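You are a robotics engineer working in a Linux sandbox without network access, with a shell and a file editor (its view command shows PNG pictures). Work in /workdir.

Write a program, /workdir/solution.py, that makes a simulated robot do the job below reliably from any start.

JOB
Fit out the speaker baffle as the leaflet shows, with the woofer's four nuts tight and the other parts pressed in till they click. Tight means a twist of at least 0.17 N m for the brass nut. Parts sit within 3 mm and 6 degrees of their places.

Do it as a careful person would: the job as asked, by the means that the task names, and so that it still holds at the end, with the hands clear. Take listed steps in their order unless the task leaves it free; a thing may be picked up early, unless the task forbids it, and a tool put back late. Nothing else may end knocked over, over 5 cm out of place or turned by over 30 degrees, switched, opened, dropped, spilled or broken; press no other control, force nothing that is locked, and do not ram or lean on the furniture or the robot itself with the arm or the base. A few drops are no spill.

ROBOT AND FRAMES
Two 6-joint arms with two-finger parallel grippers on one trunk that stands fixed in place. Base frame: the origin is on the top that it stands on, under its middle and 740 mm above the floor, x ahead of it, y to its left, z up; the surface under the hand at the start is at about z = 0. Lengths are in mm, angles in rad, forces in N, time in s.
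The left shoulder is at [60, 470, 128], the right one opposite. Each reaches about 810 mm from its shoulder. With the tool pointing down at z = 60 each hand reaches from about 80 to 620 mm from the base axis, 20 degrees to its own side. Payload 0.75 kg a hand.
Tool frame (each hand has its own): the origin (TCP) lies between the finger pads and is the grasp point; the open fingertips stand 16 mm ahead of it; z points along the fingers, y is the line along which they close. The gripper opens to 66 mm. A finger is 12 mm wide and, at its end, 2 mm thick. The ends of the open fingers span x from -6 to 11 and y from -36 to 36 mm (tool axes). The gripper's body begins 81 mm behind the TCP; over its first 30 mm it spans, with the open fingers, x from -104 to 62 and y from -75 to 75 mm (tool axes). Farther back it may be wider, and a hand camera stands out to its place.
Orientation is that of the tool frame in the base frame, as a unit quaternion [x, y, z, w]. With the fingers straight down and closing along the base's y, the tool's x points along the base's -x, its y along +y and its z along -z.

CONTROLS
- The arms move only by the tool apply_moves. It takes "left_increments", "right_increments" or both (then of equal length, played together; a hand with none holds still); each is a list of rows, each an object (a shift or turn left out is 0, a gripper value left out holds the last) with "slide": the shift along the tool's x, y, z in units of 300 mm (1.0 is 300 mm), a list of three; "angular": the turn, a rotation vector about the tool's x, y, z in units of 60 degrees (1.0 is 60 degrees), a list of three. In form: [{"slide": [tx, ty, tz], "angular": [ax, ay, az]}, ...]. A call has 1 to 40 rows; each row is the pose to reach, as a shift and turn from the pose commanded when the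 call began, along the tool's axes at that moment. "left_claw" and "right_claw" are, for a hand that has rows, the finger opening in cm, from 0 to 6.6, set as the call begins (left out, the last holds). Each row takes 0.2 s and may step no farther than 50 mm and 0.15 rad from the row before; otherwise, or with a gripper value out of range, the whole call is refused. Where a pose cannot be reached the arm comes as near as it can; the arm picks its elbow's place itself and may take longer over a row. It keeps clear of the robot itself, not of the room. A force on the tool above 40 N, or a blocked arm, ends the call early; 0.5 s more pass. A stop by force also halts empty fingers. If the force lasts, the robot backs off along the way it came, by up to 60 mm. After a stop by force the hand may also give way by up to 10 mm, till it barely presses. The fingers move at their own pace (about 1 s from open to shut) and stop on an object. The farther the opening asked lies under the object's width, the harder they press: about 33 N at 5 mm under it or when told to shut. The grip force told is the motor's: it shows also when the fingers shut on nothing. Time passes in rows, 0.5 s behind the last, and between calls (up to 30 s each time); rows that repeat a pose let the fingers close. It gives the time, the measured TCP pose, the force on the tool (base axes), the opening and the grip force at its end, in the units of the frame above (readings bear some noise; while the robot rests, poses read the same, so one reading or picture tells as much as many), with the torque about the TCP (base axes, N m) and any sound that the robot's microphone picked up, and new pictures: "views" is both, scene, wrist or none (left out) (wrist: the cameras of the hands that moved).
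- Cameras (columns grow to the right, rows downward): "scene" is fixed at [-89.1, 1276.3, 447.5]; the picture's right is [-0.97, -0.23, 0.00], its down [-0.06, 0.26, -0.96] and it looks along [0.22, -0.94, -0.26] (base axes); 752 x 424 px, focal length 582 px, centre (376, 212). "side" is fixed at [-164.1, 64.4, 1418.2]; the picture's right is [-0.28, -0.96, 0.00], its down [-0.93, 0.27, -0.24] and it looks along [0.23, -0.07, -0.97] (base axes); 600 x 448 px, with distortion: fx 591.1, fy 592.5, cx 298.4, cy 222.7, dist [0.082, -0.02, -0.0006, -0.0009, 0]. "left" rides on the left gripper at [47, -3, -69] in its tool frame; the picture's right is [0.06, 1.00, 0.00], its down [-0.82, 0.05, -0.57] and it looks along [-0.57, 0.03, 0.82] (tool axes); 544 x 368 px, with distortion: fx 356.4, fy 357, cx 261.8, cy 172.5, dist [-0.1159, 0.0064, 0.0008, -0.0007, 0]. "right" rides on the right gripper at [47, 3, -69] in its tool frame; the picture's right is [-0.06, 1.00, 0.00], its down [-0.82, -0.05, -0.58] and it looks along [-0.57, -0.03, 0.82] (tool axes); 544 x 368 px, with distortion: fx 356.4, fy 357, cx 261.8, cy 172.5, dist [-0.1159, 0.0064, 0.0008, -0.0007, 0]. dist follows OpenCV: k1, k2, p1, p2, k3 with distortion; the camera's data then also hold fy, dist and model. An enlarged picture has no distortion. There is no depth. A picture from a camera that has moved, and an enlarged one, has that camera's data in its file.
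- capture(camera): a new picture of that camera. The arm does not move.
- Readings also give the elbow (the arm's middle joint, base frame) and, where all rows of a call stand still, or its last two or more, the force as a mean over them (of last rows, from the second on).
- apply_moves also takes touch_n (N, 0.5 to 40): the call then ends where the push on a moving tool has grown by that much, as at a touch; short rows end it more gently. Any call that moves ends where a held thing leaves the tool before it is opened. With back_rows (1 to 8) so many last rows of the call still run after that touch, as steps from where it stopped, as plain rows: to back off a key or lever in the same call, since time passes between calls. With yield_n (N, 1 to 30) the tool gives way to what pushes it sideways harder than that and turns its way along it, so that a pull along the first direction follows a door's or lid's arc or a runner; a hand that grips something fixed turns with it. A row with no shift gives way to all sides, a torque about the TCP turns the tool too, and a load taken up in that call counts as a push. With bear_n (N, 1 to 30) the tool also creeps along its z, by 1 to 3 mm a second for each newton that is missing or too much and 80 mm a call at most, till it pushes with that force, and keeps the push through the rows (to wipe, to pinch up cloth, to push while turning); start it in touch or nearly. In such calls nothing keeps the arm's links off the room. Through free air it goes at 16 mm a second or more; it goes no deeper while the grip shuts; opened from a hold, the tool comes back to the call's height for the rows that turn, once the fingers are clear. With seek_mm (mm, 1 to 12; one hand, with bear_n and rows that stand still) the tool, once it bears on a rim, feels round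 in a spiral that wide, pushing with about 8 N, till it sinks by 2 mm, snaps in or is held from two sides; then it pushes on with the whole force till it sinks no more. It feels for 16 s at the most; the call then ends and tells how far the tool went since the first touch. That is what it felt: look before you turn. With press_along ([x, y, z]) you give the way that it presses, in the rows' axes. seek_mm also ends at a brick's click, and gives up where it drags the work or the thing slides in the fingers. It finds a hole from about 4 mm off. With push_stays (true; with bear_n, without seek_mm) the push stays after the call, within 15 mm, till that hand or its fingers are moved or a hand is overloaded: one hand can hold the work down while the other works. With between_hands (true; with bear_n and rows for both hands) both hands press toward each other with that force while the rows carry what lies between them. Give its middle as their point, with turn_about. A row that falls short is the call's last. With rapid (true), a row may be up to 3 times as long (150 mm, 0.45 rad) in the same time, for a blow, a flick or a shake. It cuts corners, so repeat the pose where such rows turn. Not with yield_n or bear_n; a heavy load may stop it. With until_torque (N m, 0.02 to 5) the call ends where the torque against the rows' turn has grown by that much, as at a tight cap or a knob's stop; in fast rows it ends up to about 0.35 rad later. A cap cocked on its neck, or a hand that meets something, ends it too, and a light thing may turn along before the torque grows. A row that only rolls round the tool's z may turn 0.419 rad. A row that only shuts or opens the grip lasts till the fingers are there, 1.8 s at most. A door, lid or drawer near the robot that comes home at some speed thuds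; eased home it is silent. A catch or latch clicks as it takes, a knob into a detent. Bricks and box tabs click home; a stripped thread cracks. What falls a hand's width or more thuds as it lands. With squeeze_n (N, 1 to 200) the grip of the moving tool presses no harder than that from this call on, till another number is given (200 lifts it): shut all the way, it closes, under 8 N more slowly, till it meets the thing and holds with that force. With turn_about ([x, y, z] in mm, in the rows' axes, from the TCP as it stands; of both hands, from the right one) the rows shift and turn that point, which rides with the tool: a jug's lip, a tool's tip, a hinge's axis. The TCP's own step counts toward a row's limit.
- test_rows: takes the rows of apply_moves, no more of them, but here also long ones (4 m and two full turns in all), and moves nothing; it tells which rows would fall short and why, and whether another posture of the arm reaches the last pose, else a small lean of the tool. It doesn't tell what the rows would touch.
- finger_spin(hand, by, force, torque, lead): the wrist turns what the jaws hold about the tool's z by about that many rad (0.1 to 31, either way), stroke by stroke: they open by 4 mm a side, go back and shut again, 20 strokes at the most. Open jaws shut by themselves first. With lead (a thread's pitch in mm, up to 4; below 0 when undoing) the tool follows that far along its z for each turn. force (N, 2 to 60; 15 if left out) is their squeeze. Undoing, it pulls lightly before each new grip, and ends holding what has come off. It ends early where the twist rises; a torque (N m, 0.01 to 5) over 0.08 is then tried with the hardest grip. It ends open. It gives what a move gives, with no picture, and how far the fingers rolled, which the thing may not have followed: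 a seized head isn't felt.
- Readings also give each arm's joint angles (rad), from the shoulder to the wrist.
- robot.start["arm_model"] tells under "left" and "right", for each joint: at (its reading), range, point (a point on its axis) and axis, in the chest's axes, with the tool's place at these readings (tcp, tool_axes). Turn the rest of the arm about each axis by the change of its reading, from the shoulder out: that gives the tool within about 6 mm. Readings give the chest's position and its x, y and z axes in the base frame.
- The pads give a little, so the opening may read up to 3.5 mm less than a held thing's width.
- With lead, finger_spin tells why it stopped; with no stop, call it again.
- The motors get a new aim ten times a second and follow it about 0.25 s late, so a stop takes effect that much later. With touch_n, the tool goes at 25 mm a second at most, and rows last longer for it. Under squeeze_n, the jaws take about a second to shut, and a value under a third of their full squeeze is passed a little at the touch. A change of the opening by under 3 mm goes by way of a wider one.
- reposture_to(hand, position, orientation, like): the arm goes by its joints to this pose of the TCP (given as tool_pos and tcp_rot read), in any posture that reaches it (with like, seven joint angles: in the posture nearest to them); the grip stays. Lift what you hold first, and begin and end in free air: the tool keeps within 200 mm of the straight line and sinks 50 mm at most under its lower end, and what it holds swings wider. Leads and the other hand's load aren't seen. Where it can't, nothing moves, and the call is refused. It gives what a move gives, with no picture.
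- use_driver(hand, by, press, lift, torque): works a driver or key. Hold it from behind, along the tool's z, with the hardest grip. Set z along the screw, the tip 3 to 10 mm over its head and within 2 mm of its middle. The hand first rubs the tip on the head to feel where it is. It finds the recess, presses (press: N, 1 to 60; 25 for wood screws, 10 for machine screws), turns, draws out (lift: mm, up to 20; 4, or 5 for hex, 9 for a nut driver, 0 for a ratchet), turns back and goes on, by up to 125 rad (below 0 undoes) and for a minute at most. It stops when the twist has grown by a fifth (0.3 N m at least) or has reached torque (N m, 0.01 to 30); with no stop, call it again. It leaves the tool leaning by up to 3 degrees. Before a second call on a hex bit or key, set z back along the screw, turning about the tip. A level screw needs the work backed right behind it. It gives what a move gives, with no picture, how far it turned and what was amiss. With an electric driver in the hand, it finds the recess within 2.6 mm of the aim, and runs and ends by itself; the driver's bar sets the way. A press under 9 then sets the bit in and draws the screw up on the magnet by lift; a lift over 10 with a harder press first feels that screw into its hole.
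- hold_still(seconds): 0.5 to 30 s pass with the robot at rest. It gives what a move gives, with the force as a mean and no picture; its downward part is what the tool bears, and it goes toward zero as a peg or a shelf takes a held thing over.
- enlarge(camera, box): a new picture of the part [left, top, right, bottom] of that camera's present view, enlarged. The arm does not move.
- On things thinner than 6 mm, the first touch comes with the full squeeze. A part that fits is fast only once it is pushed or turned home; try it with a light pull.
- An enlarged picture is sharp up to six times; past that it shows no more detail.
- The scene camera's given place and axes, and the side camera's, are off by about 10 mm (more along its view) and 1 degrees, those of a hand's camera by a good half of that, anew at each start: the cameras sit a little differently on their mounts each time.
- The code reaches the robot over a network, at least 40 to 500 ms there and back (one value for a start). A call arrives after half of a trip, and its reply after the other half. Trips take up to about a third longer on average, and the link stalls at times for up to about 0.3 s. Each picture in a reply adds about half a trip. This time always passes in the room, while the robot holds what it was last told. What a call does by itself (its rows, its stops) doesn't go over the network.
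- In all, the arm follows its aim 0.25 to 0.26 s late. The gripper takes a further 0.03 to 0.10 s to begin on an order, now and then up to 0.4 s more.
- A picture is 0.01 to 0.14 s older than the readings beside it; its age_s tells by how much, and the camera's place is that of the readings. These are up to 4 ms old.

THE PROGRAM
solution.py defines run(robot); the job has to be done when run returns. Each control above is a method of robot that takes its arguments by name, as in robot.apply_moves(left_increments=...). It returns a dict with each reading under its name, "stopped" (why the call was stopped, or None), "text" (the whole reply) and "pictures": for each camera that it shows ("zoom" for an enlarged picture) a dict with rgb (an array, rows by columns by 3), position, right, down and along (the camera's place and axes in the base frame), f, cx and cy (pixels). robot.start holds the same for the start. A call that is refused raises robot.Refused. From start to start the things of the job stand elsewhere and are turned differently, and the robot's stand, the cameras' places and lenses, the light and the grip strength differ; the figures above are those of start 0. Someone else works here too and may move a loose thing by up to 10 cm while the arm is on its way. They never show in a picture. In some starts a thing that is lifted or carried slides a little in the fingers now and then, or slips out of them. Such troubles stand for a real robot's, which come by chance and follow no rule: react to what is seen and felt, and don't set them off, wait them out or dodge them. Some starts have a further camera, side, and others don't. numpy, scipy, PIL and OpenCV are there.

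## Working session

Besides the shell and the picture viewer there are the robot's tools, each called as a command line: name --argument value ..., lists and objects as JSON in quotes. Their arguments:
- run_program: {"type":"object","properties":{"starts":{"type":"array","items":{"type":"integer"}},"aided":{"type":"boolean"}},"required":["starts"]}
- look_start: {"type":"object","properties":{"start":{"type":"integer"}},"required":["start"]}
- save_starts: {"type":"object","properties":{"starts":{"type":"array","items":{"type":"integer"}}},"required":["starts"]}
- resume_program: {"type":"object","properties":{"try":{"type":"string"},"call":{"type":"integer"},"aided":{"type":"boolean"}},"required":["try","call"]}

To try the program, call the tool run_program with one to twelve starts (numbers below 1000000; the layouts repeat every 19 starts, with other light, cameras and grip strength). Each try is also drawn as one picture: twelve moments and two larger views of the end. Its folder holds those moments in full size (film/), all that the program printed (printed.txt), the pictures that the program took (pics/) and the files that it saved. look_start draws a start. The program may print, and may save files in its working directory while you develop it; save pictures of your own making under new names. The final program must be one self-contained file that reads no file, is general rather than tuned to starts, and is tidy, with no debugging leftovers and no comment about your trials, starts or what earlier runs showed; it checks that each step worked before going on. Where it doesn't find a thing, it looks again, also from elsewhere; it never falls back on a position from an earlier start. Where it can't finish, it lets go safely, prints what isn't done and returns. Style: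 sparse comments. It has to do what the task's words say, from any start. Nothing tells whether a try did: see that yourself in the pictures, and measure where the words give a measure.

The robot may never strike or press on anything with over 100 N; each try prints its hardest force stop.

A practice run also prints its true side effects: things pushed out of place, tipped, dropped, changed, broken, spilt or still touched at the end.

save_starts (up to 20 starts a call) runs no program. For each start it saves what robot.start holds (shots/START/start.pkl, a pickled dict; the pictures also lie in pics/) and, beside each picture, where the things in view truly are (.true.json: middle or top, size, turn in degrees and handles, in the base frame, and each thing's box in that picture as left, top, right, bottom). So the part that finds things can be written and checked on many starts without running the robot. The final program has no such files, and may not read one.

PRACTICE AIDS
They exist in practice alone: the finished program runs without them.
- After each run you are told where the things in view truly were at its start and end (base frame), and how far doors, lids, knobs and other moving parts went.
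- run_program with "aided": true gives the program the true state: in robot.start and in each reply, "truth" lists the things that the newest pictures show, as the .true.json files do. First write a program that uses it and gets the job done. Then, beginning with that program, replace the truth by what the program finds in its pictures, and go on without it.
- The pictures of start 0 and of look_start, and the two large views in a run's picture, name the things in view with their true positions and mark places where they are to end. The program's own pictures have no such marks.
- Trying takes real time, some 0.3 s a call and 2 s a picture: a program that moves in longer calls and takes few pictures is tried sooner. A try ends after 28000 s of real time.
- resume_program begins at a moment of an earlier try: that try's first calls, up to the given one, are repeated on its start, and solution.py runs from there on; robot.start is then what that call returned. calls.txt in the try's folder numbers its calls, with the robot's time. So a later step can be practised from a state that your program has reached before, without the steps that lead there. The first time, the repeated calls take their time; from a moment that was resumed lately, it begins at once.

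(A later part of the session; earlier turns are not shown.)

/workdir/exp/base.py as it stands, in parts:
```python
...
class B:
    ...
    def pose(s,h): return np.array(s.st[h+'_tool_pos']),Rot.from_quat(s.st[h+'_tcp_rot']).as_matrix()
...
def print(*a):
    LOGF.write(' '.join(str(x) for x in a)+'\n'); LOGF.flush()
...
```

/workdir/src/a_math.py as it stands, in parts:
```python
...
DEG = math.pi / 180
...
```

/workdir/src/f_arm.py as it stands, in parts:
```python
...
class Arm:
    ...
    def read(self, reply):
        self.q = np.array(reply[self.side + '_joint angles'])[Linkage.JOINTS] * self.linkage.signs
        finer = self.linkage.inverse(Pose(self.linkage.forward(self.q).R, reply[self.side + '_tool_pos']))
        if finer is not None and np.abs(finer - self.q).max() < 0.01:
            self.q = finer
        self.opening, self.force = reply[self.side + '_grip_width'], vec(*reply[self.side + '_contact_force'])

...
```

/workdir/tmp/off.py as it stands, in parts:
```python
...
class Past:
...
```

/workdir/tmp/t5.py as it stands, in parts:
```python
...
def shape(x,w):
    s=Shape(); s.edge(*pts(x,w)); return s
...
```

```bash
cd /workdir; cat src/h_plan.py src/e_kinds.py src/a_math.py; cat tmp/t1.py tmp/off.py tmp/ed.py
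```

```text
Pick = namedtuple('Pick', 'cost arm grasp width opening lean')
Plan = namedtuple('Plan', 'cost arm grasp width opening goal final')


def cheapest(plans):
    return min((plan for plan in plans if plan.cost < math.inf), key=lambda plan: plan.cost, default=None)


def toppled(grasp, lean):
    """The orientation of a part laid on its side so that this grasp comes from above."""
    return spin(grasp.R[:, 1] * -np.sign(lean) * math.pi / 2)


class Planner:
    """Chooses the arm and grasp for a part, and whether it goes straight to its slot or is first set down."""

    LEANS = (0, -12, 12, -24, 24, -40, 40, -50, 50, -65, 65, -90, 90, -128, 128, -140, 140, 180)

    def __init__(self, bench, arms):
        self.bench, self.arms, self.failed = bench, arms, []

    def effort(self, arm, tool, opening, skip):
        """How awkward that pose of the tool is."""
        if tool.axis[2] > -0.45 or (room := self.bench.clearance(arm, tool, opening, skip)) < 0.5:
            return math.inf
        pinch, overload = self.bench.pinch(tool), arm.overload(tool, skip)
        if pinch > 25 or overload > 20 or self.bench.clearance(arm, tool.shifted(UP * 15 - tool.axis * 35), opening, skip) < 0.5:
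            return math.inf
        q, leeway = arm.solve(tool), self.bench.leeway(tool @ gripper_points(min(opening, OPEN))).min()
        repeats = sum(norm(tool.minus(other) * (1, 1, 1, 60, 60, 60)) < 25 for other in self.failed)
        return (3 / min(room, 8) + np.interp(pinch, (-7, 3, 25), (0, 4, 6)) + np.interp(overload, (-45, 0, 20), (0, 2.2, 7))
                + max(20 - leeway, 0) / 15 + 1.5 * repeats + 0.2 * abs(q[5]) + 0.3 * abs(q[3]) + 0.45 / (q[2] - arm.linkage.crank) ** 2)

    def lifted(self, part, grasp, width):
        """The grasp, raised till the open fingertips clear what the part lies on."""
        lowest = min((part.pose @ grasp @ finger_points(width + 14, side, [0]))[:, 2].min() for side in (-1, 1))
        return grasp.shifted(part.pose.R[2] * max(0, part.bounds(0)[:, 2].min() + 2 - lowest))

    def grasp(self, part, turn, width, lean):
        """The tool's pose in the part's frame."""
        kind, R = part.kind, aim(turn * DEG, lean * DEG)
        if abs(lean) <= 24:
            bite = min(kind.height - kind.tips - abs(lean) * 0.1, 24) / 2
            return Pose(R, UP * (kind.tips + abs(lean) * 0.1 + bite) - R @ vec(2, 0, TIP - bite))
        middle = UP * (kind.height * 1.2 + kind.tips) / 2.2
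        grasp = Pose(R, middle - R @ vec(3, 0, TIP - min(kind.height * 0.35, 9)))
        return self.lifted(part, self.lifted(Thing(kind, Pose(toppled(grasp, lean))), grasp, width), width)

    def grasps(self, part):
        """Grasps, each with the jaws' width and its lean: across the part's axis, by its ends if it lies on its side,
        and by the crossover board's large socket, which serves only to move that board."""
        kind, axis = part.kind, part.pose.axis
        for (turn, width), lean in itertools.product(kind.grips, self.LEANS):
            slope = abs(part.pose.R[2] @ aim(turn * DEG)[:, 1])
            if slope < (0.55 if abs(lean) <= 24 else 0.3) and (width != 12 or abs(lean) <= 12):
                yield self.grasp(part, turn, width, lean), width, lean
        if abs(axis[2]) < 0.3 and kind.height < 45:
            for side, lean in itertools.product((-1, 1), (0, -20, 20)):
                R = aim(math.atan2(axis[1], axis[0]) + side * math.pi / 2, lean * DEG)
                grasp = part.pose.inv() @ Pose(R, part.middle - R @ vec(3, 0, TIP - 4))
                yield self.lifted(part, grasp, kind.height), kind.height, 90
        if kind is CROSSOVER:
            for R in (aim(-math.pi / 2), aim(math.pi / 2)):
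                yield Pose(R, vec(0, -19, PLATE + 1.5) - R @ vec(4, 0, TIP)), 28.2, 30

    def picks(self, part):
        """The best pick of each family that leads to the same choice of placings."""
        picks, best = [], {}
        for (grasp, width, lean), arm in itertools.product(self.grasps(part), self.arms):
            shifts = (0, -10, 10) if part.kind is RESISTOR and width < 40 else (0,)
            for shift, gap in itertools.product(shifts, (14, 7)):
                tool = part.pose @ grasp.shifted(EX * shift)
                effort = self.effort(arm, tool, width + gap, part)
                cost = (effort + min(abs(lean), 36) / 15 + abs(tool.R[2, 1]) * (1 if abs(lean) <= 24 else 4)
                        + (width == 40) + 1.5 * (gap < 14) + 0.15 * abs(shift))
                picks.append(Pick(cost, arm, grasp.shifted(EX * shift), width, width + gap, lean))
                if effort < 2 or not arm.reaches(tool):
                    break
        for pick in sorted(picks, key=lambda pick: pick.cost):
            tool, turn = part.pose @ pick.grasp, math.atan2(pick.grasp.R[1, 1], pick.grasp.R[0, 1]) + 0.01
            family = pick.arm, pick.lean, pick.width, round(turn % part.kind.period / DEG) if part.kind.period else 0
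            if pick.cost < math.inf and family not in best and (self.bench.pinch(tool) < -15 or pick.arm.admits(tool)):
                best[family] = pick
        return list(best.values())

    def placing(self, pick, part, goals, frame=None):
        """The best of these goals for a part held so; they are final if they are given in a carrier's frame."""
        efforts = [self.effort(pick.arm, (frame or Pose()) @ goal @ pick.grasp, pick.width + 10, part) for goal in goals]
        return Plan(pick.cost + min(efforts), *pick[1:5], goals[np.argmin(efforts)], frame is not None)

    def fitting(self, pick, part, slot):
        turns = np.arange(0, 2 * math.pi - 0.01, part.kind.period or 15 * DEG)
        return self.placing(pick, part, [slot.place @ flat(0, 0, 0, turn) for turn in turns], self.bench.carrier(slot).pose)

    def direct(self, part, slot, picks):
        plans = [self.fitting(pick, part, slot) for pick in picks if abs(pick.lean) <= (12 if part.kind is NUT else 24)]
        return cheapest(plans)

    def plan(self, part, slot):
        picks = self.picks(part)
        direct = self.direct(part, slot, picks)
        if direct and direct.cost < 4.5:
            return direct
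        ease = {arm: min(self.fitting(Pick(abs(lean) / 15, arm, self.grasp(part, turn, width, lean), width, OPEN, lean), part, slot).cost
                         for turn, width in part.kind.grips[:2] for lean in ((0,) if part.kind is NUT else (0, -12, 12)))
                for arm in self.arms}
        finisher = min(ease, key=ease.get)
        relay = self.relay(part, picks, finisher, self.bench.carrier(slot).pose @ slot.place.p)
        if direct and (not relay or direct.cost < relay.cost + ease[finisher] + 2 * part.moves):
            return direct
        if not relay:
            raise Setback('there is no way to grasp the %s' % part.kind.name)
        return relay

    def relay(self, part, picks, finisher, target):
        """Stands the part up, or else lays it down, within reach of the arm that is to fit it."""
        kind, plans = part.kind, []
        spots = sorted(self.bench.spots(part, finisher), key=lambda spot: norm(spot - part.middle) + 0.7 * norm(spot - target)
                       + 2 * max(0, spot[0] - target[0] + 60) + 3 * max(0, finisher.span(spot) - 480))
        for standing in (True, False):
            if any(plan.cost < 7 for plan in plans):
                break
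            for pick in [pick for pick in picks if (abs(pick.lean) <= 50) == standing][:4]:
                tipped = np.eye(3) if standing else part.pose.R if abs(pick.grasp.R[2, 1]) > 0.9 else toppled(pick.grasp, pick.lean)
                near = [spot for spot in spots if 200 < pick.arm.span(spot) < 560][:120]
                for rank, spot in enumerate(near[::len(near) // 15 + 1]):
                    goals = [resting(kind, spin(UP * yaw) @ tipped, *spot) for yaw in np.arange(12) * 30 * DEG]
                    goals = [goal for goal in goals if self.bench.takes(part, goal) and (standing or self.raisable(pick.arm, part, goal))]
                    if goals:
                        plan = self.placing(pick, part, goals)
                        plans.append(plan._replace(cost=plan.cost + 0.1 * rank + 2.5 * (1 + part.moves) * (not standing)))
                        if plan.cost < pick.cost + 1.4:
                            break
        return cheapest(plans)

    def raisable(self, arm, part, pose):
        """Whether a part laid down like this can be stood up from there."""
        laid = Thing(part.kind, untwisted(part.kind, pose))
        tools = [(laid.pose @ self.grasp(laid, turn, width, -50), width) for turn, width in part.kind.grips]
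        return any(abs(tool.R[2, 1]) < 0.12 and self.effort(arm, tool, width + 14, part) < 3.5 for tool, width in tools)

    def touch(self, part, point, opening):
        """The arm and the upright pose that best bring the fingertips to a point of a fitted part."""
        turns = [turn * DEG for turn, width in part.kind.grips if width == part.kind.grips[0][1]]
        tools = [part.pose @ Pose(aim(turn), point - aim(turn) @ vec(4, 0, TIP)) for turn in turns]
        choices = [(self.effort(arm, tool, opening, part), arm, tool) for arm in self.arms for tool in tools]
        cost, arm, tool = min(choices, key=lambda choice: choice[0])
        if cost == math.inf:
            raise Setback('the %s is out of reach' % part.kind.name)
        return arm, tool


BOARD_TOP, PANEL, STUD, PLATE = 9.0, 24.0, 16.0, 11.0
CORNERS = [(-53, -53), (53, 53), (53, -53), (-53, 53)]
LETTERING = [
    [(-13.1, -2.7), (-13.1, 2.7)], [(-11.4, -1.5), (-11.4, 1.5)], [(-8.6, -1.5), (-8.6, 1.5)],
    [(-7.1, 2.7), (-5.7, -2.7), (-4.4, 2.5), (-3.1, -2.7), (-1.7, 2.7)],
    [(2.9, 2.7), (1.2, -1), (4.7, -1)], [(3.8, 0.7), (3.8, -2.7)],
    [(6.1, -2.7), (6.1, 2.5), (8.5, 2.5)], [(8, 0), (9.1, -2.7)], [(10.1, 2.5), (13.1, 2.5), (11.3, -2.7)]]
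# Mixes of log red, green and blue in which a part stands out from the bench.
BRASS, COPPER, BLUE, GREEN = (0.3, 0.7, -1), (1.6, -1.3, -0.3), (-1, 0, 1), (-1, 1.3, -0.3)
DARK, GREY, LIGHT = (-0.33, -0.33, -0.33), (-0.13, -0.13, -0.13), (0.9, 0.7, 0)


class Kind:
    """A sort of thing. Grips are (turn, width) of the jaws about its axis, tips is how high over its foot
    the fingertips stop, rests are the tilts at which it may lie, period is its turn of symmetry (None if round)."""

    def __init__(self, name, shape, grips=(), tips=0, tint=None, rests=(0,), period=None, rough=None):
        self.name, self.shape, self.tips, self.tint, self.rests, self.period = name, shape, tips, tint, rests, period
        self.grips = [(turn, grips) for turn in range(0, 360, 15)] if np.isscalar(grips) else grips
        self.height = max([rod[4] for rod in shape.rods] + [block[5] for block in shape.blocks])
        self.radius = np.hypot(*shape.points[:, :2].T).max()
        self.size = max(self.radius, self.height / 2)
        self.alone, self.rough = [(shape, Pose())], rough or shape


def lathe(*rods):
    shape = Shape()
    for rod in rods:
        shape.rod(*rod, pitch=1.5)
    return shape


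def baffle_shape():
    shape = Shape().block((160, 95), 0, PANEL)
    for r, at in ((52, (-82, 0)), (17.2, (42, 60)), (21.7, (34, -12))):
        shape.ring(r, PANEL, at, 2)
    for x, y in CORNERS:
        shape.rod(2.5, PANEL, PANEL + STUD, (x - 82, y), (), 1).ring(1.7, PANEL + STUD, (x - 82, y), 0.7)
    return shape


def woofer_shape():
    shape = Shape().block((62, 62), 0, 3, pitch=2).ring(52, 3, pitch=2)
    for at in CORNERS:
        shape.ring(3.3, 3, at, 1.5)
    shape.rod(27.3, 36, 53, pitch=2).rod(24.8, 53, 58, rims=(1,), pitch=2)
    shape.rods += [(0, 0, 46, 3, 10), (0, 0, 38, 10, 20), (0, 0, 29, 20, 35)]
    return shape


def crossover_shape():
    shape = Shape().block((27, 87), 0, PLATE, pitch=2)
    shape.rod(4.9, PLATE, 26, (0, 63.5), (1,), 1.5).rod(3.4, PLATE, 22, (0, 17.9), (1,), 1.5)
    for y, r in ((-19, 11.1), (-48, 8.2)):
        shape.rod(r + 3, PLATE, 18.1, (0, y), (1,), 2).ring(r, 18.1, (0, y), 2)
    return shape.block((23, 8.9), PLATE, 15.8, (0, -75.1), (1,), 2).frame((20.1, 6.2), 15.8, (0, -75.1), 2)


def coil_shape(r, height, bore):
    shape = lathe((r, 0, 2), (r - 1.2, 2, height - 2), (r, height - 2, height))
    return shape.ring(bore, height, pitch=1).ring(bore, 0, pitch=1)


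def capacitor_shape(r, height):
    return lathe((r, 0, 9.2), (r, 9.2, height - 0.8)).ring(r - 2.1, height, pitch=1.5)


def nut_shape():
    shape = Shape().rod(7.6, 0, 5.6, pitch=1).rod(10.85, 6.8, 16.2, rims=(0,), pitch=1).rod(10.33, 16.2, 17, rims=(1,), pitch=1)
    return shape.ring(2.85, 17, pitch=0.7).ring(3.88, 0, pitch=0.7)


def port_shape():
    return lathe((17, 0, 13.7), (20, 13.7, 16.7), (17, 16.7, 66)).ring(14.5, 66, pitch=1.5).ring(14.5, 0, pitch=1.5)


def tweeter_shape():
    return lathe((21.5, 0, 9.9), (26, 9.9, 12.8), (18.3, 12.8, 27.8), (16.9, 27.8, 31))


def resistor_shape():
    shape = Shape().block((20, 6), 0, 15, pitch=1.5)
    for stroke in LETTERING:
        for a, b in zip(stroke, stroke[1:]):
            side = np.cross(unit(vec(*b, 0) - vec(*a, 0)), UP) * 0.4
            shape.line(vec(*a, 15) + side, vec(*b, 15) + side, 2.5).line(vec(*a, 15) - side, vec(*b, 15) - side, 2.5)
    return shape


def leaflet_shape():
    shape = Shape().line((-210, 0, 0), (210, 0, 0), 5)
    shape.blocks.append((-210, 0, -60, 210, 150, 300))
    return shape.line((-210, 0, 0), (-210, 0, 100)).line((210, 0, 0), (210, 0, 100))


LEAFLET = Kind('leaflet', leaflet_shape())
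BOARD = Kind('board', Shape().block((380, 125), 0, BOARD_TOP, pitch=6))
BAFFLE = Kind('baffle', baffle_shape())
WOOFER = Kind('woofer', woofer_shape(), 54.6, 37, DARK, (0,), math.pi / 2)
NUT = Kind('brass nut', nut_shape(), 21.6, 5, BRASS, (0, 90, 180))
PORT = Kind('port tube', port_shape(), 34, 22, GREY, (0, 93, 180))
TWEETER = Kind('tweeter', tweeter_shape(), 36.6, 16, GREY, (0, 180))
CROSSOVER = Kind('crossover board', crossover_shape(), [(90, 54), (270, 54)], 3, GREEN, (0,), 2 * math.pi)
LARGE_COIL = Kind('large coil', coil_shape(21, 22, 5.1), 42, 4, COPPER, (0, 90))
SMALL_COIL = Kind('small coil', coil_shape(15, 18, 3.65), 30, 4, COPPER, (0, 90))
RESISTOR = Kind('resistor', resistor_shape(), [(0, 12), (180, 12), (90, 40), (270, 40)], 8.5, LIGHT,
                (0, 90, 180), math.pi, Shape().block((20, 6), 0, 15, pitch=1.5))
SMALL_CAPACITOR = Kind('small capacitor', capacitor_shape(8, 26), 16, 12, BRASS, (0, 90, 180))
LARGE_CAPACITOR = Kind('large capacitor', capacitor_shape(11, 34), 22, 12, BLUE, (0, 90, 180))

# What carries a part, its place on that, and how far above the place it meets its hole, post or stud.
Slot = namedtuple('Slot', 'kind carrier place travel')
STEPS = [
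    Slot(WOOFER, BAFFLE, flat(-82, 0, PANEL), STUD),
    *[Slot(NUT, BAFFLE, flat(x - 82, y, PANEL + 7), STUD - 7) for x, y in CORNERS],
    Slot(PORT, BAFFLE, flat(42, 60, PANEL - 13.7), 13.7),
    Slot(TWEETER, BAFFLE, flat(34, -12, PANEL - 9.9), 9.9),
    Slot(CROSSOVER, BAFFLE, flat(120, 0, PANEL), 9),
    Slot(LARGE_COIL, CROSSOVER, flat(0, 63.5, PLATE), 15),
    Slot(SMALL_COIL, CROSSOVER, flat(0, 17.9, PLATE), 11),
    Slot(RESISTOR, CROSSOVER, flat(0, -75.1, PLATE), 4.8),
    Slot(SMALL_CAPACITOR, CROSSOVER, flat(0, -48, PLATE), 7.1),
    Slot(LARGE_CAPACITOR, CROSSOVER, flat(0, -19, PLATE), 7.1),
]
UNCLIPPED, BULKY = (WOOFER, NUT), (WOOFER, CROSSOVER)
COILS, CAPACITORS = (LARGE_COIL, SMALL_COIL), (LARGE_CAPACITOR, SMALL_CAPACITOR)


class Thing:
    """A part on the bench; seat is its pose on the baffle once it is fitted, turned is how far a nut is run down,
    moves is how often it has been set down elsewhere and tries how often the hand has gone for it."""

    def __init__(self, kind, pose):
        self.kind, self.pose, self.seat = kind, pose, None
        self.turned, self.moves, self.tries, self.askew = 0.0, 0, 0, False

    @property
    def middle(self):
        return self.pose @ (UP * self.kind.height / 2)

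    def facing(self, eye):
        """How squarely an end of the part faces that point."""
        return abs(unit(eye - self.middle) @ self.pose.axis)

    def bounds(self, margin):
        points = self.pose @ self.kind.shape.points
        return np.array(list(itertools.product(*zip(points.min(0) - margin, points.max(0) + margin))))
"""Fits out the speaker baffle as its leaflet shows. Lengths are in mm, angles in rad."""
import contextlib
import functools
import itertools
import math
from collections import namedtuple

import cv2
import numpy as np
from scipy import ndimage, optimize
from scipy.spatial.transform import Rotation

cv2.setNumThreads(1)

DEG = math.pi / 180
EX, EY, UP = np.eye(3)


def vec(*values):
    return np.array(values, float)


def norm(v):
    return float(np.linalg.norm(v))


def unit(v):
    return v / max(norm(v), 1e-9)


def wrap(angle, period=2 * math.pi):
    return (angle + period / 2) % period - period / 2


def angle_between(a, b):
    return math.acos(np.clip(unit(a) @ unit(b), -1, 1))


def spin(rotvec):
    return cv2.Rodrigues(np.asarray(rotvec, float))[0]


def rotvec_of(matrix):
    return Rotation.from_matrix(matrix).as_rotvec()


def swing(a, b):
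    """The shortest rotation that takes direction a to direction b."""
    axis = np.cross(a, b)
    if norm(axis) < 1e-9:
        axis = np.cross(a, EX if abs(a[0]) < 0.9 else EY)
    return spin(unit(axis) * angle_between(a, b))


class Pose:
    def __init__(self, R=None, p=(0, 0, 0)):
        self.R = np.eye(3) if R is None else R
        self.p = np.array(p, float)

    def __matmul__(self, other):
        if isinstance(other, Pose):
            return Pose(self.R @ other.R, self.R @ other.p + self.p)
        return np.asarray(other, float) @ self.R.T + self.p

    def inv(self):
        return Pose(self.R.T, -self.R.T @ self.p)

    def shifted(self, shift):
        return Pose(self.R, self.p + shift)

    def nudged(self, step):
        return Pose(spin(step[3:]) @ self.R, self.p + step[:3])

    def minus(self, other):
        return np.r_[self.p - other.p, rotvec_of(self.R @ other.R.T)]

    @property
    def axis(self):
        return self.R[:, 2]

    @property
    def yaw(self):
        return math.atan2(self.R[1, 0] - self.R[0, 1], self.R[0, 0] + self.R[1, 1])

    @property
    def tilt(self):
        return angle_between(self.axis, UP)


def flat(x, y, z, yaw=0.0):
    return Pose(spin(UP * yaw), (x, y, z))
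exec(open('/workdir/tmp/off.py').read())
P=Past('028_start65'); j=P.job; b=j.bench; arm=P.arms['left']
print(P.S.keys())
w=Thing(WOOFER,Pose()); w.seat=STEPS[0].place; b.parts.append(w); b.move_baffle(b.baffle.pose)
for k,p in ((NUT,(250,450,9)),(PORT,(210,-254,0)),(CROSSOVER,(346,-38,9))): b.parts.append(Thing(k,flat(*p)))
for start in ((322,631,0),(100,300,0),(230,-20,9)):
  for slot in STEPS[1:5]:
    nut=Thing(NUT,flat(*start)); g=j.porter.planner.grasp(nut,0,21.6,0)
    arm.q=arm.joints((nut.pose@g).shifted(UP*18)); arm.load=nut; arm.held=g.inv(); arm.opening=21
    goal=(b.baffle.pose@slot.place@flat(0,0,31,math.pi/2))@g
    t=time.time(); ways=[]
    for bow in (0,60,-60,130,-130):
        try: ways.append((*j.hands.crossing(arm,goal,bow),bow))
        except Setback as e: print(e)
    r,f,path,bow=max(ways,key=lambda way: (way[0] // 4, -way[1]))
    print(start,slot.place.p,'t %.1f'%(time.time()-t),[(round(w[0]),round(w[1])) for w in ways],bow,[round(arm.lowest(arm.tool_at(q))) for q in path])
nut=Thing(NUT,flat(100,300,0)); arm.q=arm.joints((nut.pose@g).shifted(UP*18)); print(arm.lowest(arm.tool), arm.tool.p, (nut.pose@g).p)
tools=arm.arc(arm.raised(arm.tool,16),arm.raised(goal,16),0,22)
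for t in tools[:3]: print(t.p,arm.lowest(t),j.hands.headroom(arm,t,18), b.room(t@arm.bulk(),nut), b.pinch(t))
import pickle,glob,sys,os,time
os.chdir('/tmp'); exec(''.join(open(f).read() for f in sorted(glob.glob('/workdir/src/*.py')))); np.set_printoptions(precision=1,suppress=True,linewidth=200)
def log(*a): print(*[('%.2f'%x if isinstance(x,float) else x) for x in a])
def trace(*a): pass
def truth(*a): return ''
def draw(view, items, name):
    im = view.rgb[:, :, ::-1].astype(np.uint8).copy(); m = view.blind > 0; im[m] = im[m] // 2 + np.uint8([50, 0, 50])
    for k, (pieces, pose, others) in enumerate(items):
        for x, y in view.edges(pieces, pose, others)[1]: cv2.circle(im, (int(x * 8), int(y * 8)), 7, [(0, 0, 255), (0, 255, 0), (255, 0, 255), (255, 255, 0)][k % 4], -1, cv2.LINE_AA, 3)
    DRAWN.append(cv2.resize(im,(544,368)))
DRAWN=[]
def show():
    ims=DRAWN[:]
    while len(ims)%3 and len(ims)>3: ims.append(ims[0]*0)
    cv2.imwrite('/workdir/tmp/v.png',np.vstack([np.hstack(ims[i:i+3]) for i in range(0,len(ims),3)]))
def decode(p): return dict(p,rgb=cv2.imdecode(p['rgb'],1))
class Past:
    def __init__(s,d):
        d='/workdir/runs/'+d; s.L=pickle.load(open(d+'/log.pkl','rb')); s.V=pickle.load(open(d+'/views.pkl','rb')); S=s.S=next(v for v in s.V if 'survey' in v)
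        s.start=dict(s.L[0][2],pictures={c:decode(p) for c,p in s.L[0][2]['pictures'].items()}); s.Refused=Exception
        s.job=j=Job(s); s.arms={a.side:a for a in j.hands.arms}
        for a in j.hands.arms: a.errors=S['errors'][a.side]
        j.bench.baffle=Thing(BAFFLE,Pose(*S['baffle'])); j.bench.lay_board(Pose(*S['board']))
    def view(s,i):
        v=[v for v in s.V if v.get('i')==i][-1]; a=s.arms[v['side']]; a.q=v['q']; a.opening=v['opening']; a.errors=v['errors']
        return a,a.view(decode(list(s.L[i][2]['pictures'].values())[0]))
def sub(p,a,b,n=1):
    p='/workdir/'+p; s=open(p).read(); assert s.count(a)>=1,(p,a); assert n==0 or s.count(a)==n,(p,a,s.count(a)); open(p,'w').write(s.replace(a,b))
def between(p,a,b,new):
    p='/workdir/'+p; s=open(p).read(); i=s.index(a); j=s.index(b,i) if b else len(s); open(p,'w').write(s[:i]+new+s[j:])
```

```bash
cd /workdir; ls runs | tail -22; grep -an "SETBACK\|DONE" runs/030_start56/out.txt | cut -c1-220; cat exp/dev_tail.py exp/dev_run.py exp/truth.py exp/short.py tmp/c2.py
```

```text
028_start72
028_start75
029_start58
029_start59
029_start60
029_start63
029_start65
029_start66
029_start67
029_start70
029_start71
029_start74
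030_start56
030_start58
030_start60
030_start62
030_start64
030_start66
030_start69
030_start73
030_start74
030_start85
49:DONE woofer clicks 0 256.10
98:DONE brass nut clicks 0 414.70
150:DONE brass nut clicks 0 561.60
202:DONE brass nut clicks 0 733.70
253:DONE brass nut clicks 0 899.40
300:DONE port tube clicks 1 1039.60
301:SETBACK the right hand has no way there 1044.90 
302:SETBACK the right hand has no way there 1047.20 
303:SETBACK the right hand has no way there 1051.10 
304:SETBACK the right hand has no way there 1055.30 
305:SETBACK the tweeter was not taken 1059.50 
313:SETBACK the tweeter was not found 1157.20 
355:DONE tweeter clicks 2 1407.90
383:DONE crossover board clicks 3 1450.60
421:DONE large coil clicks 4 1517.50
460:DONE small coil clicks 5 1580.70
482:DONE resistor clicks 6 1613.30
510:DONE small capacitor clicks 7 1657.00
538:DONE large capacitor clicks 8 1702.60

# ---------------- dev harness ----------------
import pickle, time as _time
np.set_printoptions(precision=1, suppress=True, linewidth=170)
_LOG = open('out.txt', 'w'); _REC = []; _TRUTH = {}
def log(*a): _LOG.write(' '.join(('%.2f' % x) if isinstance(x, float) else str(x) for x in a) + '\n'); _LOG.flush()
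def dump(): pickle.dump(_REC, open('log.pkl', 'wb'))
class Spy:
    def __init__(s, robot): s._r = robot; s.start = robot.start; s.Refused = robot.Refused; s.truth = list(robot.start.get('truth') or []); s.rec('start', {}, robot.start)
    def rec(s, n, k, r):
        q = dict(r)
        if r.get('pictures'):
            q['pictures'] = {c: dict(p, rgb=cv2.imencode('.png', p['rgb'])[1]) for c, p in r['pictures'].items()}
            s.truth = r.get('truth') or []
        _REC.append((n, {a: b for a, b in k.items()}, q))
    def __getattr__(s, n):
        def f(**k):
            r = getattr(s._r, n)(**k); s.rec(n, k, r); return r
        return f
def draw(view, items, name):
    im = view.rgb[:, :, ::-1].astype(np.uint8).copy(); m = view.blind > 0; im[m] = im[m] // 2 + np.uint8([50, 0, 50])
    for k, (pieces, pose, others) in enumerate(items):
        for x, y in view.edges(pieces, pose, others)[1]: cv2.circle(im, (int(x * 8), int(y * 8)), 7, [(0, 0, 255), (0, 255, 0), (255, 0, 255), (255, 255, 0)][k % 4], -1, cv2.LINE_AA, 3)
    cv2.imwrite('o_%03d_%s.jpg' % (len(_REC), name.replace(' ', '_')), im)

_VIEWS = []
def trace(arm, view, q): view.rgb is arm.lens["rgb"] or _VIEWS.append(dict(i=len(_REC) - 1, side=arm.side, q=q, R=view.pose.R, p=view.pose.p, errors=arm.errors.copy(), opening=arm.opening, load=arm.load and arm.load.kind.name))
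def now(): return next(r['time'] for n, k, r in _REC[::-1] if 'time' in r)
def dump(): pickle.dump(_REC, open('log.pkl', 'wb')); pickle.dump(_VIEWS, open('views.pkl', 'wb'))
def txt(r): return ' | '.join(l for l in r['text'].split('\n') if not l.startswith(('left', 'right', 'chest', 'time', 'truth', 'stops so far'))).replace('; the commanded pose is now the measured one', ';=')[:300]

_SPY = [None]
def truth(thing):
    c = [t for t in _SPY[0].truth if NAMES.get(t['name']) is thing.kind]
    t = min(c, key=lambda t: norm(thing.middle - t['centre'])) if c else None
    return t and 'T%s tilt %s yaw %s' % ([round(x) for x in t['centre']], t['tilt'], round(t['yaw']))
def last_text(): return txt(next(r for n, k, r in _REC[::-1] if 'time' in r))
def felt(arm):
    r = next(r for n, k, r in _REC[::-1] if 'time' in r)
    return 'F%s Mz %.2f w %.1f/%.0f t %.0f %s' % (np.array(r[arm.side + '_contact_force']), r[arm.side + '_moment'][2], arm.opening, r[arm.side + '_finger_force'], r['time'], txt(r).replace('\n', ' ')[:200])
def survey_report(job):
    T = all_truth(); out = []
    _VIEWS.append({'survey': len(_REC), 'errors': {a.side: a.errors for a in job.hands.arms}, 'baffle': (job.bench.baffle.pose.R, job.bench.baffle.pose.p), 'board': (job.bench.board.pose.R, job.bench.board.pose.p)})
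    for a in job.hands.arms: log(a.side, a.errors[:3], a.errors[3:11] / DEG, a.errors[11:14], a.errors[14:] / DEG)
    for p in job.bench.things:
        e = min([norm((p.middle - t['centre'])[:2]) for t in T if NAMES[t['name']] is p.kind] or [-1])
        if e > 8: out.append((p.kind.name, round(e)))
    return 'off', out
_run = run
def run(robot):
    _SPY[0] = Spy(robot)
    try: _run(_SPY[0]); log('END', now())
    except Exception:
        import traceback; log(traceback.format_exc()); print(traceback.format_exc())
    dump()

NAMES = {'speaker baffle': BAFFLE, 'speaker board': BOARD, **{s.kind.name: s.kind for s in STEPS}}
def true_thing(t):
    k = NAMES[t['name']]; R = spin(UP * t['yaw'] * DEG) @ spin(EX * (t['tilt'] if t['tilt'] > 60 else 0) * DEG)
    return Thing(k, untwisted(k, Pose(R, np.array(t['centre']) - R[:, 2] * k.height / 2)))
def all_truth():
    T = {}
    for n, k, r in _REC:
        now_ = [t for t in r.get('truth') or [] if t['name'] in NAMES]
        for t in now_:
            same = [k for k, u in T.items() if u['name'] == t['name'] and (t['name'] != 'brass nut' or norm(np.subtract(u['centre'], t['centre'])) < 15)]
            T[same[0] if same else len(T)] = t
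    return list(T.values())

Job.undone = lambda self: [slot for slot in STEPS[7:] if slot not in self.done or not self.placed[slot].seat]
import sys,pickle,numpy as np
np.set_printoptions(precision=1,suppress=True,linewidth=200)
a=sys.argv[1:]
while a:
    d,i0,i1=a[:3]; a=a[3:]; L=pickle.load(open('/workdir/runs/'+d+'/log.pkl','rb')); print(d); q0=None
    for i in range(int(i0),int(i1)+1):
        n,k,r=L[i]
        if n!='apply_moves': print(i,n); continue
        s='left' if 'left_increments' in k else 'right'; q=np.array(r[s+'_joint angles'])[[0,1,3,4,5,6]]; q0=q if q0 is None else q0
        print(i,r['time'],s[0],len(k[s+'_increments']),np.array(r[s+'_tool_pos']),'F',np.array(r[s+'_contact_force']),'M',(np.array(r[s+'_moment'])*100).round(),'dq',((q-q0)*1000).round(),'w',r[s+'_grip_width'],r.get('heard') or '',r['stopped'] or '')
```

```bash
cd /workdir; cat src/d_view.py; head -c 1500 runs/030_start85/out.txt
```

```text
class View:
    """A picture with its lens, its camera's pose and the pixels that the fingers cover."""

    def __init__(self, picture, pose):
        self.rgb, self.pose = picture['rgb'], pose
        self.f = vec(picture['f'], picture.get('fy', picture['f']))
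        self.centre = vec(picture['cx'], picture['cy']) - 0.5
        self.dist = np.array(picture.get('dist', np.zeros(5)), float)
        self.size = vec(*self.rgb.shape[1::-1])
        self.blind = np.zeros(self.rgb.shape[:2], np.uint8)

    @property
    @functools.lru_cache(4)
    def tone(self):
        return np.sqrt(self.rgb.astype(np.float32) + 4) * 16

    def lens(self, local):
        xy = local[..., :2] / np.maximum(local[..., 2:], 1.0)
        x, y = xy[..., 0], xy[..., 1]
        r2 = np.minimum(x * x + y * y, 2.0)
        k1, k2, p1, p2, _ = self.dist
        gain = 1 + k1 * r2 + k2 * r2 * r2
        bent = [x * gain + 2 * p1 * x * y + p2 * (r2 + 2 * x * x), y * gain + 2 * p2 * x * y + p1 * (r2 + 2 * y * y)]
        return np.stack(bent, -1) * self.f + self.centre

    def pixels(self, points):
        return self.lens((points - self.pose.p) @ self.pose.R)

    def rays(self, pixels):
        xy = (np.reshape(pixels, (-1, 1, 2)) - self.centre) / self.f
        xy = cv2.undistortPoints(xy, np.eye(3), self.dist)[:, 0]
        return np.c_[xy, np.ones(len(xy))] @ self.pose.R.T

    def ground(self, pixels, z):
        rays = self.rays(pixels)
        return self.pose.p + rays * ((z - self.pose.p[2]) / np.minimum(rays[:, 2:], -0.05))

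    def grain(self, point):
        """Millimetres a pixel at that point."""
        return (point - self.pose.p) @ self.pose.axis / self.f[0]

    def cover(self, points):
        hull = cv2.convexHull(np.clip(self.pixels(points), -2e4, 2e4).round().astype(np.int32))
        cv2.fillConvexPoly(self.blind, hull, 1)

    def sees(self, pixels, margin=2):
        inside = ((pixels > margin) & (pixels < self.size - 1 - margin)).all(-1)
        i = np.where(inside[..., None], pixels, 0).round().astype(int)
        return inside & (self.blind[i[..., 1], i[..., 0]] == 0)

    def sample(self, image, pixels):
        pixels = pixels.astype(np.float32)
        return cv2.remap(image, pixels[..., 0], pixels[..., 1], cv2.INTER_LINEAR, borderMode=cv2.BORDER_REPLICATE)

    def colours(self, points):
        """The logarithms of red, green and blue at those of the points that are in view."""
        pixels = self.pixels(points)
        x, y = pixels[self.sees(pixels)].round().astype(int).T
        return np.log(self.rgb[y, x] + 8.0)

    def discoloured(self, kind, pose):
        """Whether a part of a bright colour fails to show that colour there."""
        colours = self.colours(pose @ (0.85 * kind.shape.points + UP * 0.075 * kind.height))
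        return kind.tint in (BRASS, COPPER) and len(colours) > 0 and np.percentile(colours @ kind.tint, 80) < 0.45

    def edges(self, pieces, pose, others=()):
        """The visible edge points of rigidly joined pieces, their pixels and their directions there."""
        placed = [(shape, pose @ place) for shape, place in pieces]
        all_points, all_tangents = [], []
        for shape, place in placed:
            points, tangents = shape.outline(place.inv() @ self.pose.p)
            points, tangents = place @ points, tangents @ place.R.T
            seen = self.sees(self.pixels(points))
            for other, at in placed + list(others):
                if other is not shape or at is not place:
                    back = at.inv()
                    seen &= ~other.hides(back @ points, back @ self.pose.p, 0.7)
            all_points.append(points[seen])
            all_tangents.append(tangents[seen])
        points = np.vstack(all_points)
        pixels = self.pixels(points)
        along = self.pixels(points + 0.01 * np.vstack(all_tangents)) - pixels
        return points, pixels, along / (np.linalg.norm(along, axis=1, keepdims=True) + 1e-12)

    def steps(self, pixels, along, span):
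        """Offsets and strengths of the picture's edges across each model edge."""
        across = along[:, ::-1] * (1, -1)
        offsets = np.arange(-span - 2, span + 3)
        line = pixels[:, None] + offsets[:, None] * across[:, None]
        tones = [self.sample(self.tone, line + k * along[:, None]) for k in (-1.5, 0, 1.5)]
        tone = sum(tones) / 3
        step = np.linalg.norm(tone[:, 2:] - tone[:, :-2], axis=2) / 3.46
        askew = (np.linalg.norm(tones[2] - tones[0], axis=2)[:, 2:-2] / 5.2) ** 2
        a, b, c = step[:, :-2], step[:, 1:-1], step[:, 2:]
        peak = (b >= a) & (b > c) & self.sees(line[:, 2:-2], 1)
        where = offsets[2:-2] + 0.5 * (a - c) / np.minimum(a - 2 * b + c, -1e-6) * peak
        return across, where, peak * sum(b ** 2 / (b ** 2 + 3 * askew + soft ** 2) for soft in (2, 6)) / 2

    def fit(self, pieces, pose, spans, trust, others=(), prior=None):
        """Pulls a model's edges onto the picture's; trust is the information matrix of the prior pose."""
        prior = prior or pose
        for span in spans:
            points, pixels, along = self.edges(pieces, pose, others)
            if len(points) < 8:
                return Fit(pose, 0.0, 0, np.zeros((6, 6)))
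            across, where, power = self.steps(pixels, along, span)
            pull = np.stack([((self.pixels(points + 0.01 * e) - pixels) * across).sum(1) / 0.01 for e in np.eye(3)], 1)
            J = np.hstack([pull, np.cross(points - pose.p, pull)])
            step, off = np.zeros(6), pose.minus(prior)
            for sigma in np.geomspace(span / 2, max(span / 6, 0.6), 5):
                miss = where - (J @ step)[:, None]
                near = power * np.exp(-0.5 * (miss / sigma) ** 2)
                total = near.sum(1)
                weight = total / (total + 0.2) / (sigma ** 2 + 1)
                info = J.T @ (J * weight[:, None])
                error = (near * miss).sum(1) / (total + 1e-9)
                step += np.linalg.solve(info + trust, J.T @ (weight * error) - trust @ (off + step))
            pose = pose.nudged(step)
        hits = (power * np.exp(-0.5 * ((where - (J @ step)[:, None]) / (span / 3)) ** 2)).max(1)
        return Fit(pose, hits.mean(), len(points), info)

    def plan(self, image, centre, half, cell):
        """The image as it lies on the level plane through centre, in cells, and which of them are in view."""
        steps = np.arange(-half, half + 1) * cell
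        pixels = self.pixels(centre + np.stack(np.broadcast_arrays(steps, steps[:, None], 0), -1))
        blur = 0.4 * cell * self.f[0] / max(norm(centre - self.pose.p), 100)
        return self.sample(cv2.GaussianBlur(image, (0, 0), min(blur, 2.5)), pixels), self.sees(pixels)

    def ridges(self, centre, half, cell):
        """The doubled directions of the edges on that plane, and where it is in view."""
        tone, seen = self.plan(self.tone, centre, half, cell)
        seen = cv2.erode(seen.astype(np.uint8), np.ones((3, 3)))
        gx, gy = cv2.Sobel(tone, -1, 1, 0) / 8, cv2.Sobel(tone, -1, 0, 1) / 8
        scale = seen / ((gx * gx + gy * gy).sum(2) + 25)
        maps = np.dstack([(gy * gy - gx * gx).sum(2) * scale, -2 * (gx * gy).sum(2) * scale, seen])
        return cv2.GaussianBlur(maps.astype(np.float32), (0, 0), 0.8)


def cast(points, eye, centre):
    """Where points appear on the level plane through centre, from there."""
    rays = points - eye
    return (eye - centre + rays * (centre[2] - eye[2]) / np.minimum(rays[:, 2:], -20))[:, :2]


def stencil_of(shape, pose, eye, centre, half, cell):
    """The counterpart of a view's ridges for a model."""
    points, tangents = shape.outline(pose.inv() @ eye)
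    a, b = cast(pose @ points, eye, centre), cast(pose @ (points + 0.01 * tangents), eye, centre)
    turn = 2 * np.arctan2(*(b - a).T[::-1])
    x, y = np.clip(np.round(a / cell).astype(int) + half, 0, 2 * half).T
    stencil = np.zeros((2 * half + 1, 2 * half + 1, 3), np.float32)
    np.add.at(stencil, (y, x), np.c_[np.cos(turn), np.sin(turn), np.full(len(turn), -0.15)])
    return stencil


def slide(views, kind, poses, centre, reach, cell):
    """Shifts each pose over the bench, by up to reach, to where its edges fit the views best; the best first."""
    half, w = math.ceil((kind.radius + 0.7 * kind.height) / cell), round(reach / cell)
    maps = [view.ridges(centre, half + w, cell) for view in views]
    shape = kind.shape if cell < 1 else kind.rough
    play = np.ones((3, 3) if len(views) > 1 else (1, 1))
    found = []
    for pose in poses:
        score = sum(cv2.dilate(cv2.matchTemplate(ridges, stencil_of(shape, pose, view.pose.p, centre, half, cell), cv2.TM_CCORR), play)
                    for view, ridges in zip(views, maps))
        _, best, _, (x, y) = cv2.minMaxLoc(score)
        found.append((best, pose.shifted(vec(x - w, y - w, 0) * cell)))
    return [pose for _, pose in sorted(found, key=lambda f: -f[0])]


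Fit = namedtuple('Fit', 'pose share count info')


def merit(fit, par=0.33):
    return (fit.share - par) * fit.count


def trust_of(shift, turn, axes=np.eye(3)):
    """An information matrix from the spreads of shift (mm) and turn (degrees) along these axes."""
    root = np.kron(np.eye(2), axes) / np.r_[np.broadcast_to(shift, 3), np.broadcast_to(turn, 3) * DEG]
    return root @ root.T


def consensus(pose, fits, trust):
    """The pose that agrees best with several fits."""
    pull = sum(fit.info @ fit.pose.minus(pose) for fit in fits)
    return pose.nudged(np.linalg.solve(sum(fit.info for fit in fits) + trust, pull))
sights [] shots []
SETBACK the baffle was seen too seldom 11.00 
SETBACK the baffle was not found 18.80 
SETBACK the baffle was not found 34.70 
SETBACK the left hand has no way there 51.80 
SETBACK the left hand has no way there 54.00 
END 56.20
```

```bash
cd /workdir; sed -n '1,22p;296,322p' runs/030_start56/out.txt | grep -av crept | cut -c1-260; cat > tmp/t4.py <<'E'
exec(open('/workdir/tmp/off.py').read())
P=Past('030_start56'); j=P.job; b=j.bench
L=P.L
idx=[i for i,(n,k,r) in enumerate(L) if 1030<r.get('time',0)<1062]
for i in idx:
    n,k,r=L[i]; print(i,n,[x for x in k if 'incr' in x],r['time'],r.get('left_tool_pos'),r.get('right_tool_pos'))
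print(b.board.pose.p,b.board.pose.yaw/DEG)
E
python3 tmp/t4.py
```

```text
sights ['l', 'l', 'l', 'l', 'l', 'l', 'l', 'l', 'l', 'r', 'r', 'r', 'r'] shots ['l', 'l', 'l', 'l', 'l', 'l', 'l', 'l', 'l', 'l', 'l', 'l', 'l', 'l', 'l', 'l', 'l', 'l', 'r', 'r', 'r', 'r', 'r', 'r', 'r', 'r', 'r', 'r', 'r', 'r']
misfit 0.60 15.68
board [282.3 233.2  -0. ] -89.95 0.57
leaflet [469.3 201.4   2. ] -87.14 0.91
 candidates woofer [(0.94, [327.0, 497.0, 38.0], 0)]
 candidates crossover board [(1.2, [296.0, 12.0, 23.0], 0)]
 candidates large coil [(1.67, [294.0, -56.0, 20.0], 1)]
 candidates small coil [(1.66, [182.0, -103.0, 19.0], 1)]
 candidates tweeter [(1.06, [258.0, -223.0, 16.0], 0)]
 candidates brass nut [(1.7, [48.0, 645.0, 8.0], 0), (1.68, [126.0, 602.0, 8.0], 0), (1.67, [249.0, 636.0, 7.0], 0), (1.66, [319.0, 599.0, 16.0], 0)]
 candidates large capacitor [(0.92, [247.0, -115.0, 26.0], 1), (0.84, [247.0, -115.0, 25.0], 1)]
 candidates resistor [(1.4, [110.0, 276.0, 9.0], 0), (0.75, [167.0, 539.0, 9.0], 90), (0.72, [156.0, 35.0, 26.0], 1)]
 candidates small capacitor [(1.04, [387.0, 64.0, 22.0], 0)]
 candidates port tube [(0.78, [175.0, -229.0, 20.0], 93)]
left [-0.1 -0.6  1.6] [-0.7  0.3 -0.2  3.  -0.5  1.2  0.   0.2] [ 3.2 -5.3 -8.6] [-0.4  0.6 -0.3]
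right [0.1 0.6 0.6] [ 0.1  0.3 -0.6  0.1 -1.   3.6  0.1  0.1] [ 2.   2.6 -5.9] [0.2 0.5 0. ]
surveyed 168.80 missing [] ('off', [])
 recognise woofer moved [0.6 0.3 0.3] foot [327.2 497.5   9.5] tilt 0.25 0.71 713
  truth T[325, 495, 38] tilt 0 yaw -86 210.50
woofer left final 1.12 lean 0.00 to [-82.   0.  24.] tilt 0.00 t 210.50
 carrier [-0.   0.4  0.1] yaw -89.68 z 9.12 tilt [0. 0.] 0.84 294 0.83 294
 before grasp [-0.1  0.4 -0.2 -0.1  0.2  0. ] 0.62 378 T[325, 495, 38] tilt 0 yaw -86
 carrier [ 0.2 -0.2 -0.3] yaw -90.11 z 8.80 tilt [0. 0.] 0.75 327 0.88 48
 review [-0.2  0.1 -0. ] tilt 0.07 0.73 279 T[314, 195, 52] tilt 0 yaw 28 T[254, 237, 29] tilt 0 yaw -90
DONE port tube clicks 1 1039.60
SETBACK the right hand has no way there 1044.90 
SETBACK the right hand has no way there 1047.20 
SETBACK the right hand has no way there 1051.10 
SETBACK the right hand has no way there 1055.30 
SETBACK the tweeter was not taken 1059.50 
 candidates crossover board [(1.25, [297.0, 12.0, 23.0], 1), (0.66, [178.0, 303.0, 12.0], 2), (0.61, [179.0, 234.0, 14.0], 1)]
 candidates large coil [(1.58, [297.0, -59.0, 20.0], 1)]
 candidates small coil []
 candidates tweeter []
 candidates large capacitor [(0.8, [143.0, 271.0, 5.0], 91), (0.8, [167.0, 209.0, 11.0], 89), (0.75, [166.0, 351.0, 10.0], 89)]
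 candidates resistor [(1.3, [111.0, 276.0, 8.0], 0), (0.76, [86.0, -23.0, 7.0], 0), (0.72, [166.0, 57.0, 14.0], 90)]
 candidates small capacitor [(0.89, [388.0, 64.0, 21.0], 1)]
SETBACK the tweeter was not found 1157.20 
 candidates crossover board [(1.25, [295.0, 12.0, 24.0], 0), (0.62, [178.0, 263.0, 12.0], 1)]
 candidates large coil [(1.74, [295.0, -56.0, 20.0], 1)]
 candidates small coil [(1.76, [182.0, -103.0, 19.0], 1)]
 candidates tweeter [(0.93, [259.0, -223.0, 16.0], 0)]
 candidates large capacitor [(0.87, [248.0, -116.0, 25.0], 0), (0.75, [143.0, 270.0, 11.0], 90), (0.71, [166.0, 343.0, 11.0], 89)]
 candidates resistor [(1.37, [110.0, 276.0, 8.0], 0), (0.73, [168.0, 539.0, 10.0], 90), (0.72, [150.0, 2.0, 11.0], 89)]
 candidates small capacitor [(0.94, [386.0, 64.0, 24.0], 0)]
 recognise tweeter moved [ 0.4 -1.6  0.1] foot [ 259.5 -224.4    0.1] tilt 0.33 0.75 366
  truth T[255, -227, 16] tilt 0 yaw 90 1326.80
550 apply_moves ['left_increments'] 1030.2 [313.3, 195.0, 58.9] [259.3, -445.1, 250.5]
551 apply_moves ['left_increments'] 1031.2 [313.1, 195.0, 56.7] [259.3, -445.1, 250.5]
552 apply_moves ['left_increments'] 1032.2 [313.3, 195.1, 55.7] [259.2, -445.1, 250.5]
553 apply_moves ['left_increments'] 1033.2 [313.5, 194.9, 54.6] [259.2, -445.1, 250.6]
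554 apply_moves ['left_increments'] 1034.2 [313.5, 194.9, 54.6] [259.2, -445.0, 250.6]
555 apply_moves ['left_increments'] 1035.2 [313.5, 194.9, 54.6] [259.2, -445.0, 250.6]
556 apply_moves ['left_increments'] 1036.1 [313.5, 194.9, 54.6] [259.2, -445.0, 250.7]
557 apply_moves ['left_increments'] 1037.6 [313.6, 194.8, 54.5] [259.1, -445.0, 250.7]
558 apply_moves ['left_increments'] 1039.6 [312.3, 194.9, 103.0] [259.1, -445.0, 250.8]
560 apply_moves ['left_increments'] 1044.9 [265.8, 432.5, 249.1] [259.1, -445.0, 250.7]
561 apply_moves ['right_increments'] 1046.1 [265.6, 432.5, 249.0] [259.1, -445.0, 250.8]
562 apply_moves ['right_increments'] 1047.2 [265.4, 432.5, 249.0] [259.2, -444.9, 250.9]
563 apply_moves ['right_increments'] 1049.9 [264.9, 432.5, 249.0] [259.5, -444.8, 251.1]
564 apply_moves ['right_increments'] 1051.1 [264.7, 432.6, 249.0] [259.6, -444.8, 251.2]
565 apply_moves ['right_increments'] 1054.1 [264.4, 432.6, 249.0] [259.7, -444.2, 251.2]
566 apply_moves ['right_increments'] 1055.3 [263.9, 432.4, 249.0] [259.7, -444.1, 251.2]
567 apply_moves ['right_increments'] 1058.3 [263.7, 432.4, 249.0] [259.8, -444.1, 251.3]
568 apply_moves ['right_increments'] 1059.5 [263.6, 432.4, 249.1] [259.9, -444.0, 251.3]
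[282.3 233.2  -0. ] -89.94510104999749
```

look_start --start 85

```text
time: 0.0
left_tool_pos: [396.9, 469.5, 300.6]
left_tcp_rot: [-0.001, 1.0, 0.001, -0.006]
left_contact_force: [-0.8, 0.6, -0.3]
left_moment: [-0.01, -0.03, -0.01]
left_grip_width: 65.8
left_finger_force: 0.0
left_joint angles: [0.003, -0.04, 0.0, 1.375, -0.002, 1.819, 0.002]
left_elbow: [107.3, 471.6, 429.4]
right_tool_pos: [374.2, -419.7, 306.2]
right_tcp_rot: [-0.002, 1.0, -0.002, -0.004]
right_contact_force: [0.8, 0.2, 0.1]
right_moment: [-0.02, 0.01, 0.0]
right_grip_width: 66.1
right_finger_force: 0.0
right_joint angles: [0.161, -0.101, 0.0, 1.424, -0.002, 1.827, 0.155]
right_elbow: [91.7, -467.2, 433.1]
chest position: [0.0, 0.1, 128.0]
chest axes: [[1.0, 0.0004, 0.0], [-0.0004, 1.0, 0.0], [0.0, 0.0, 1.0]]
pictures: runs/031_start85/pics/000_scene.png, runs/031_start85/pics/000_right.png, runs/031_start85/pics/000_left.png, runs/031_start85/pics/000_side.png
```

```bash
cd /workdir; python3 -c "
import cv2,numpy as np
d='runs/031_start85/pics/000_'
ims=[cv2.imread(d+n+'.png') for n in ('scene','side','left','right')]
ims=[cv2.resize(i,(int(i.shape[1]*424/i.shape[0]),424)) for i in ims]
a=np.hstack(ims[:2]); b=np.hstack(ims[2:]); w=max(a.shape[1],b.shape[1])
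pad=lambda x: np.pad(x,((0,0),(0,w-x.shape[1]),(0,0)))
cv2.imwrite('tmp/v.png',np.vstack([pad(a),pad(b)]))"; grep -a "^board" runs/0[23]*/out.txt | awk '{print $1,$2,$3,$4}' | sed 's/runs\///; s/\/out.txt:board//' | sort -t_ -k2 | tail -60 | column -c 200
```

```text
bash: column: command not found
```

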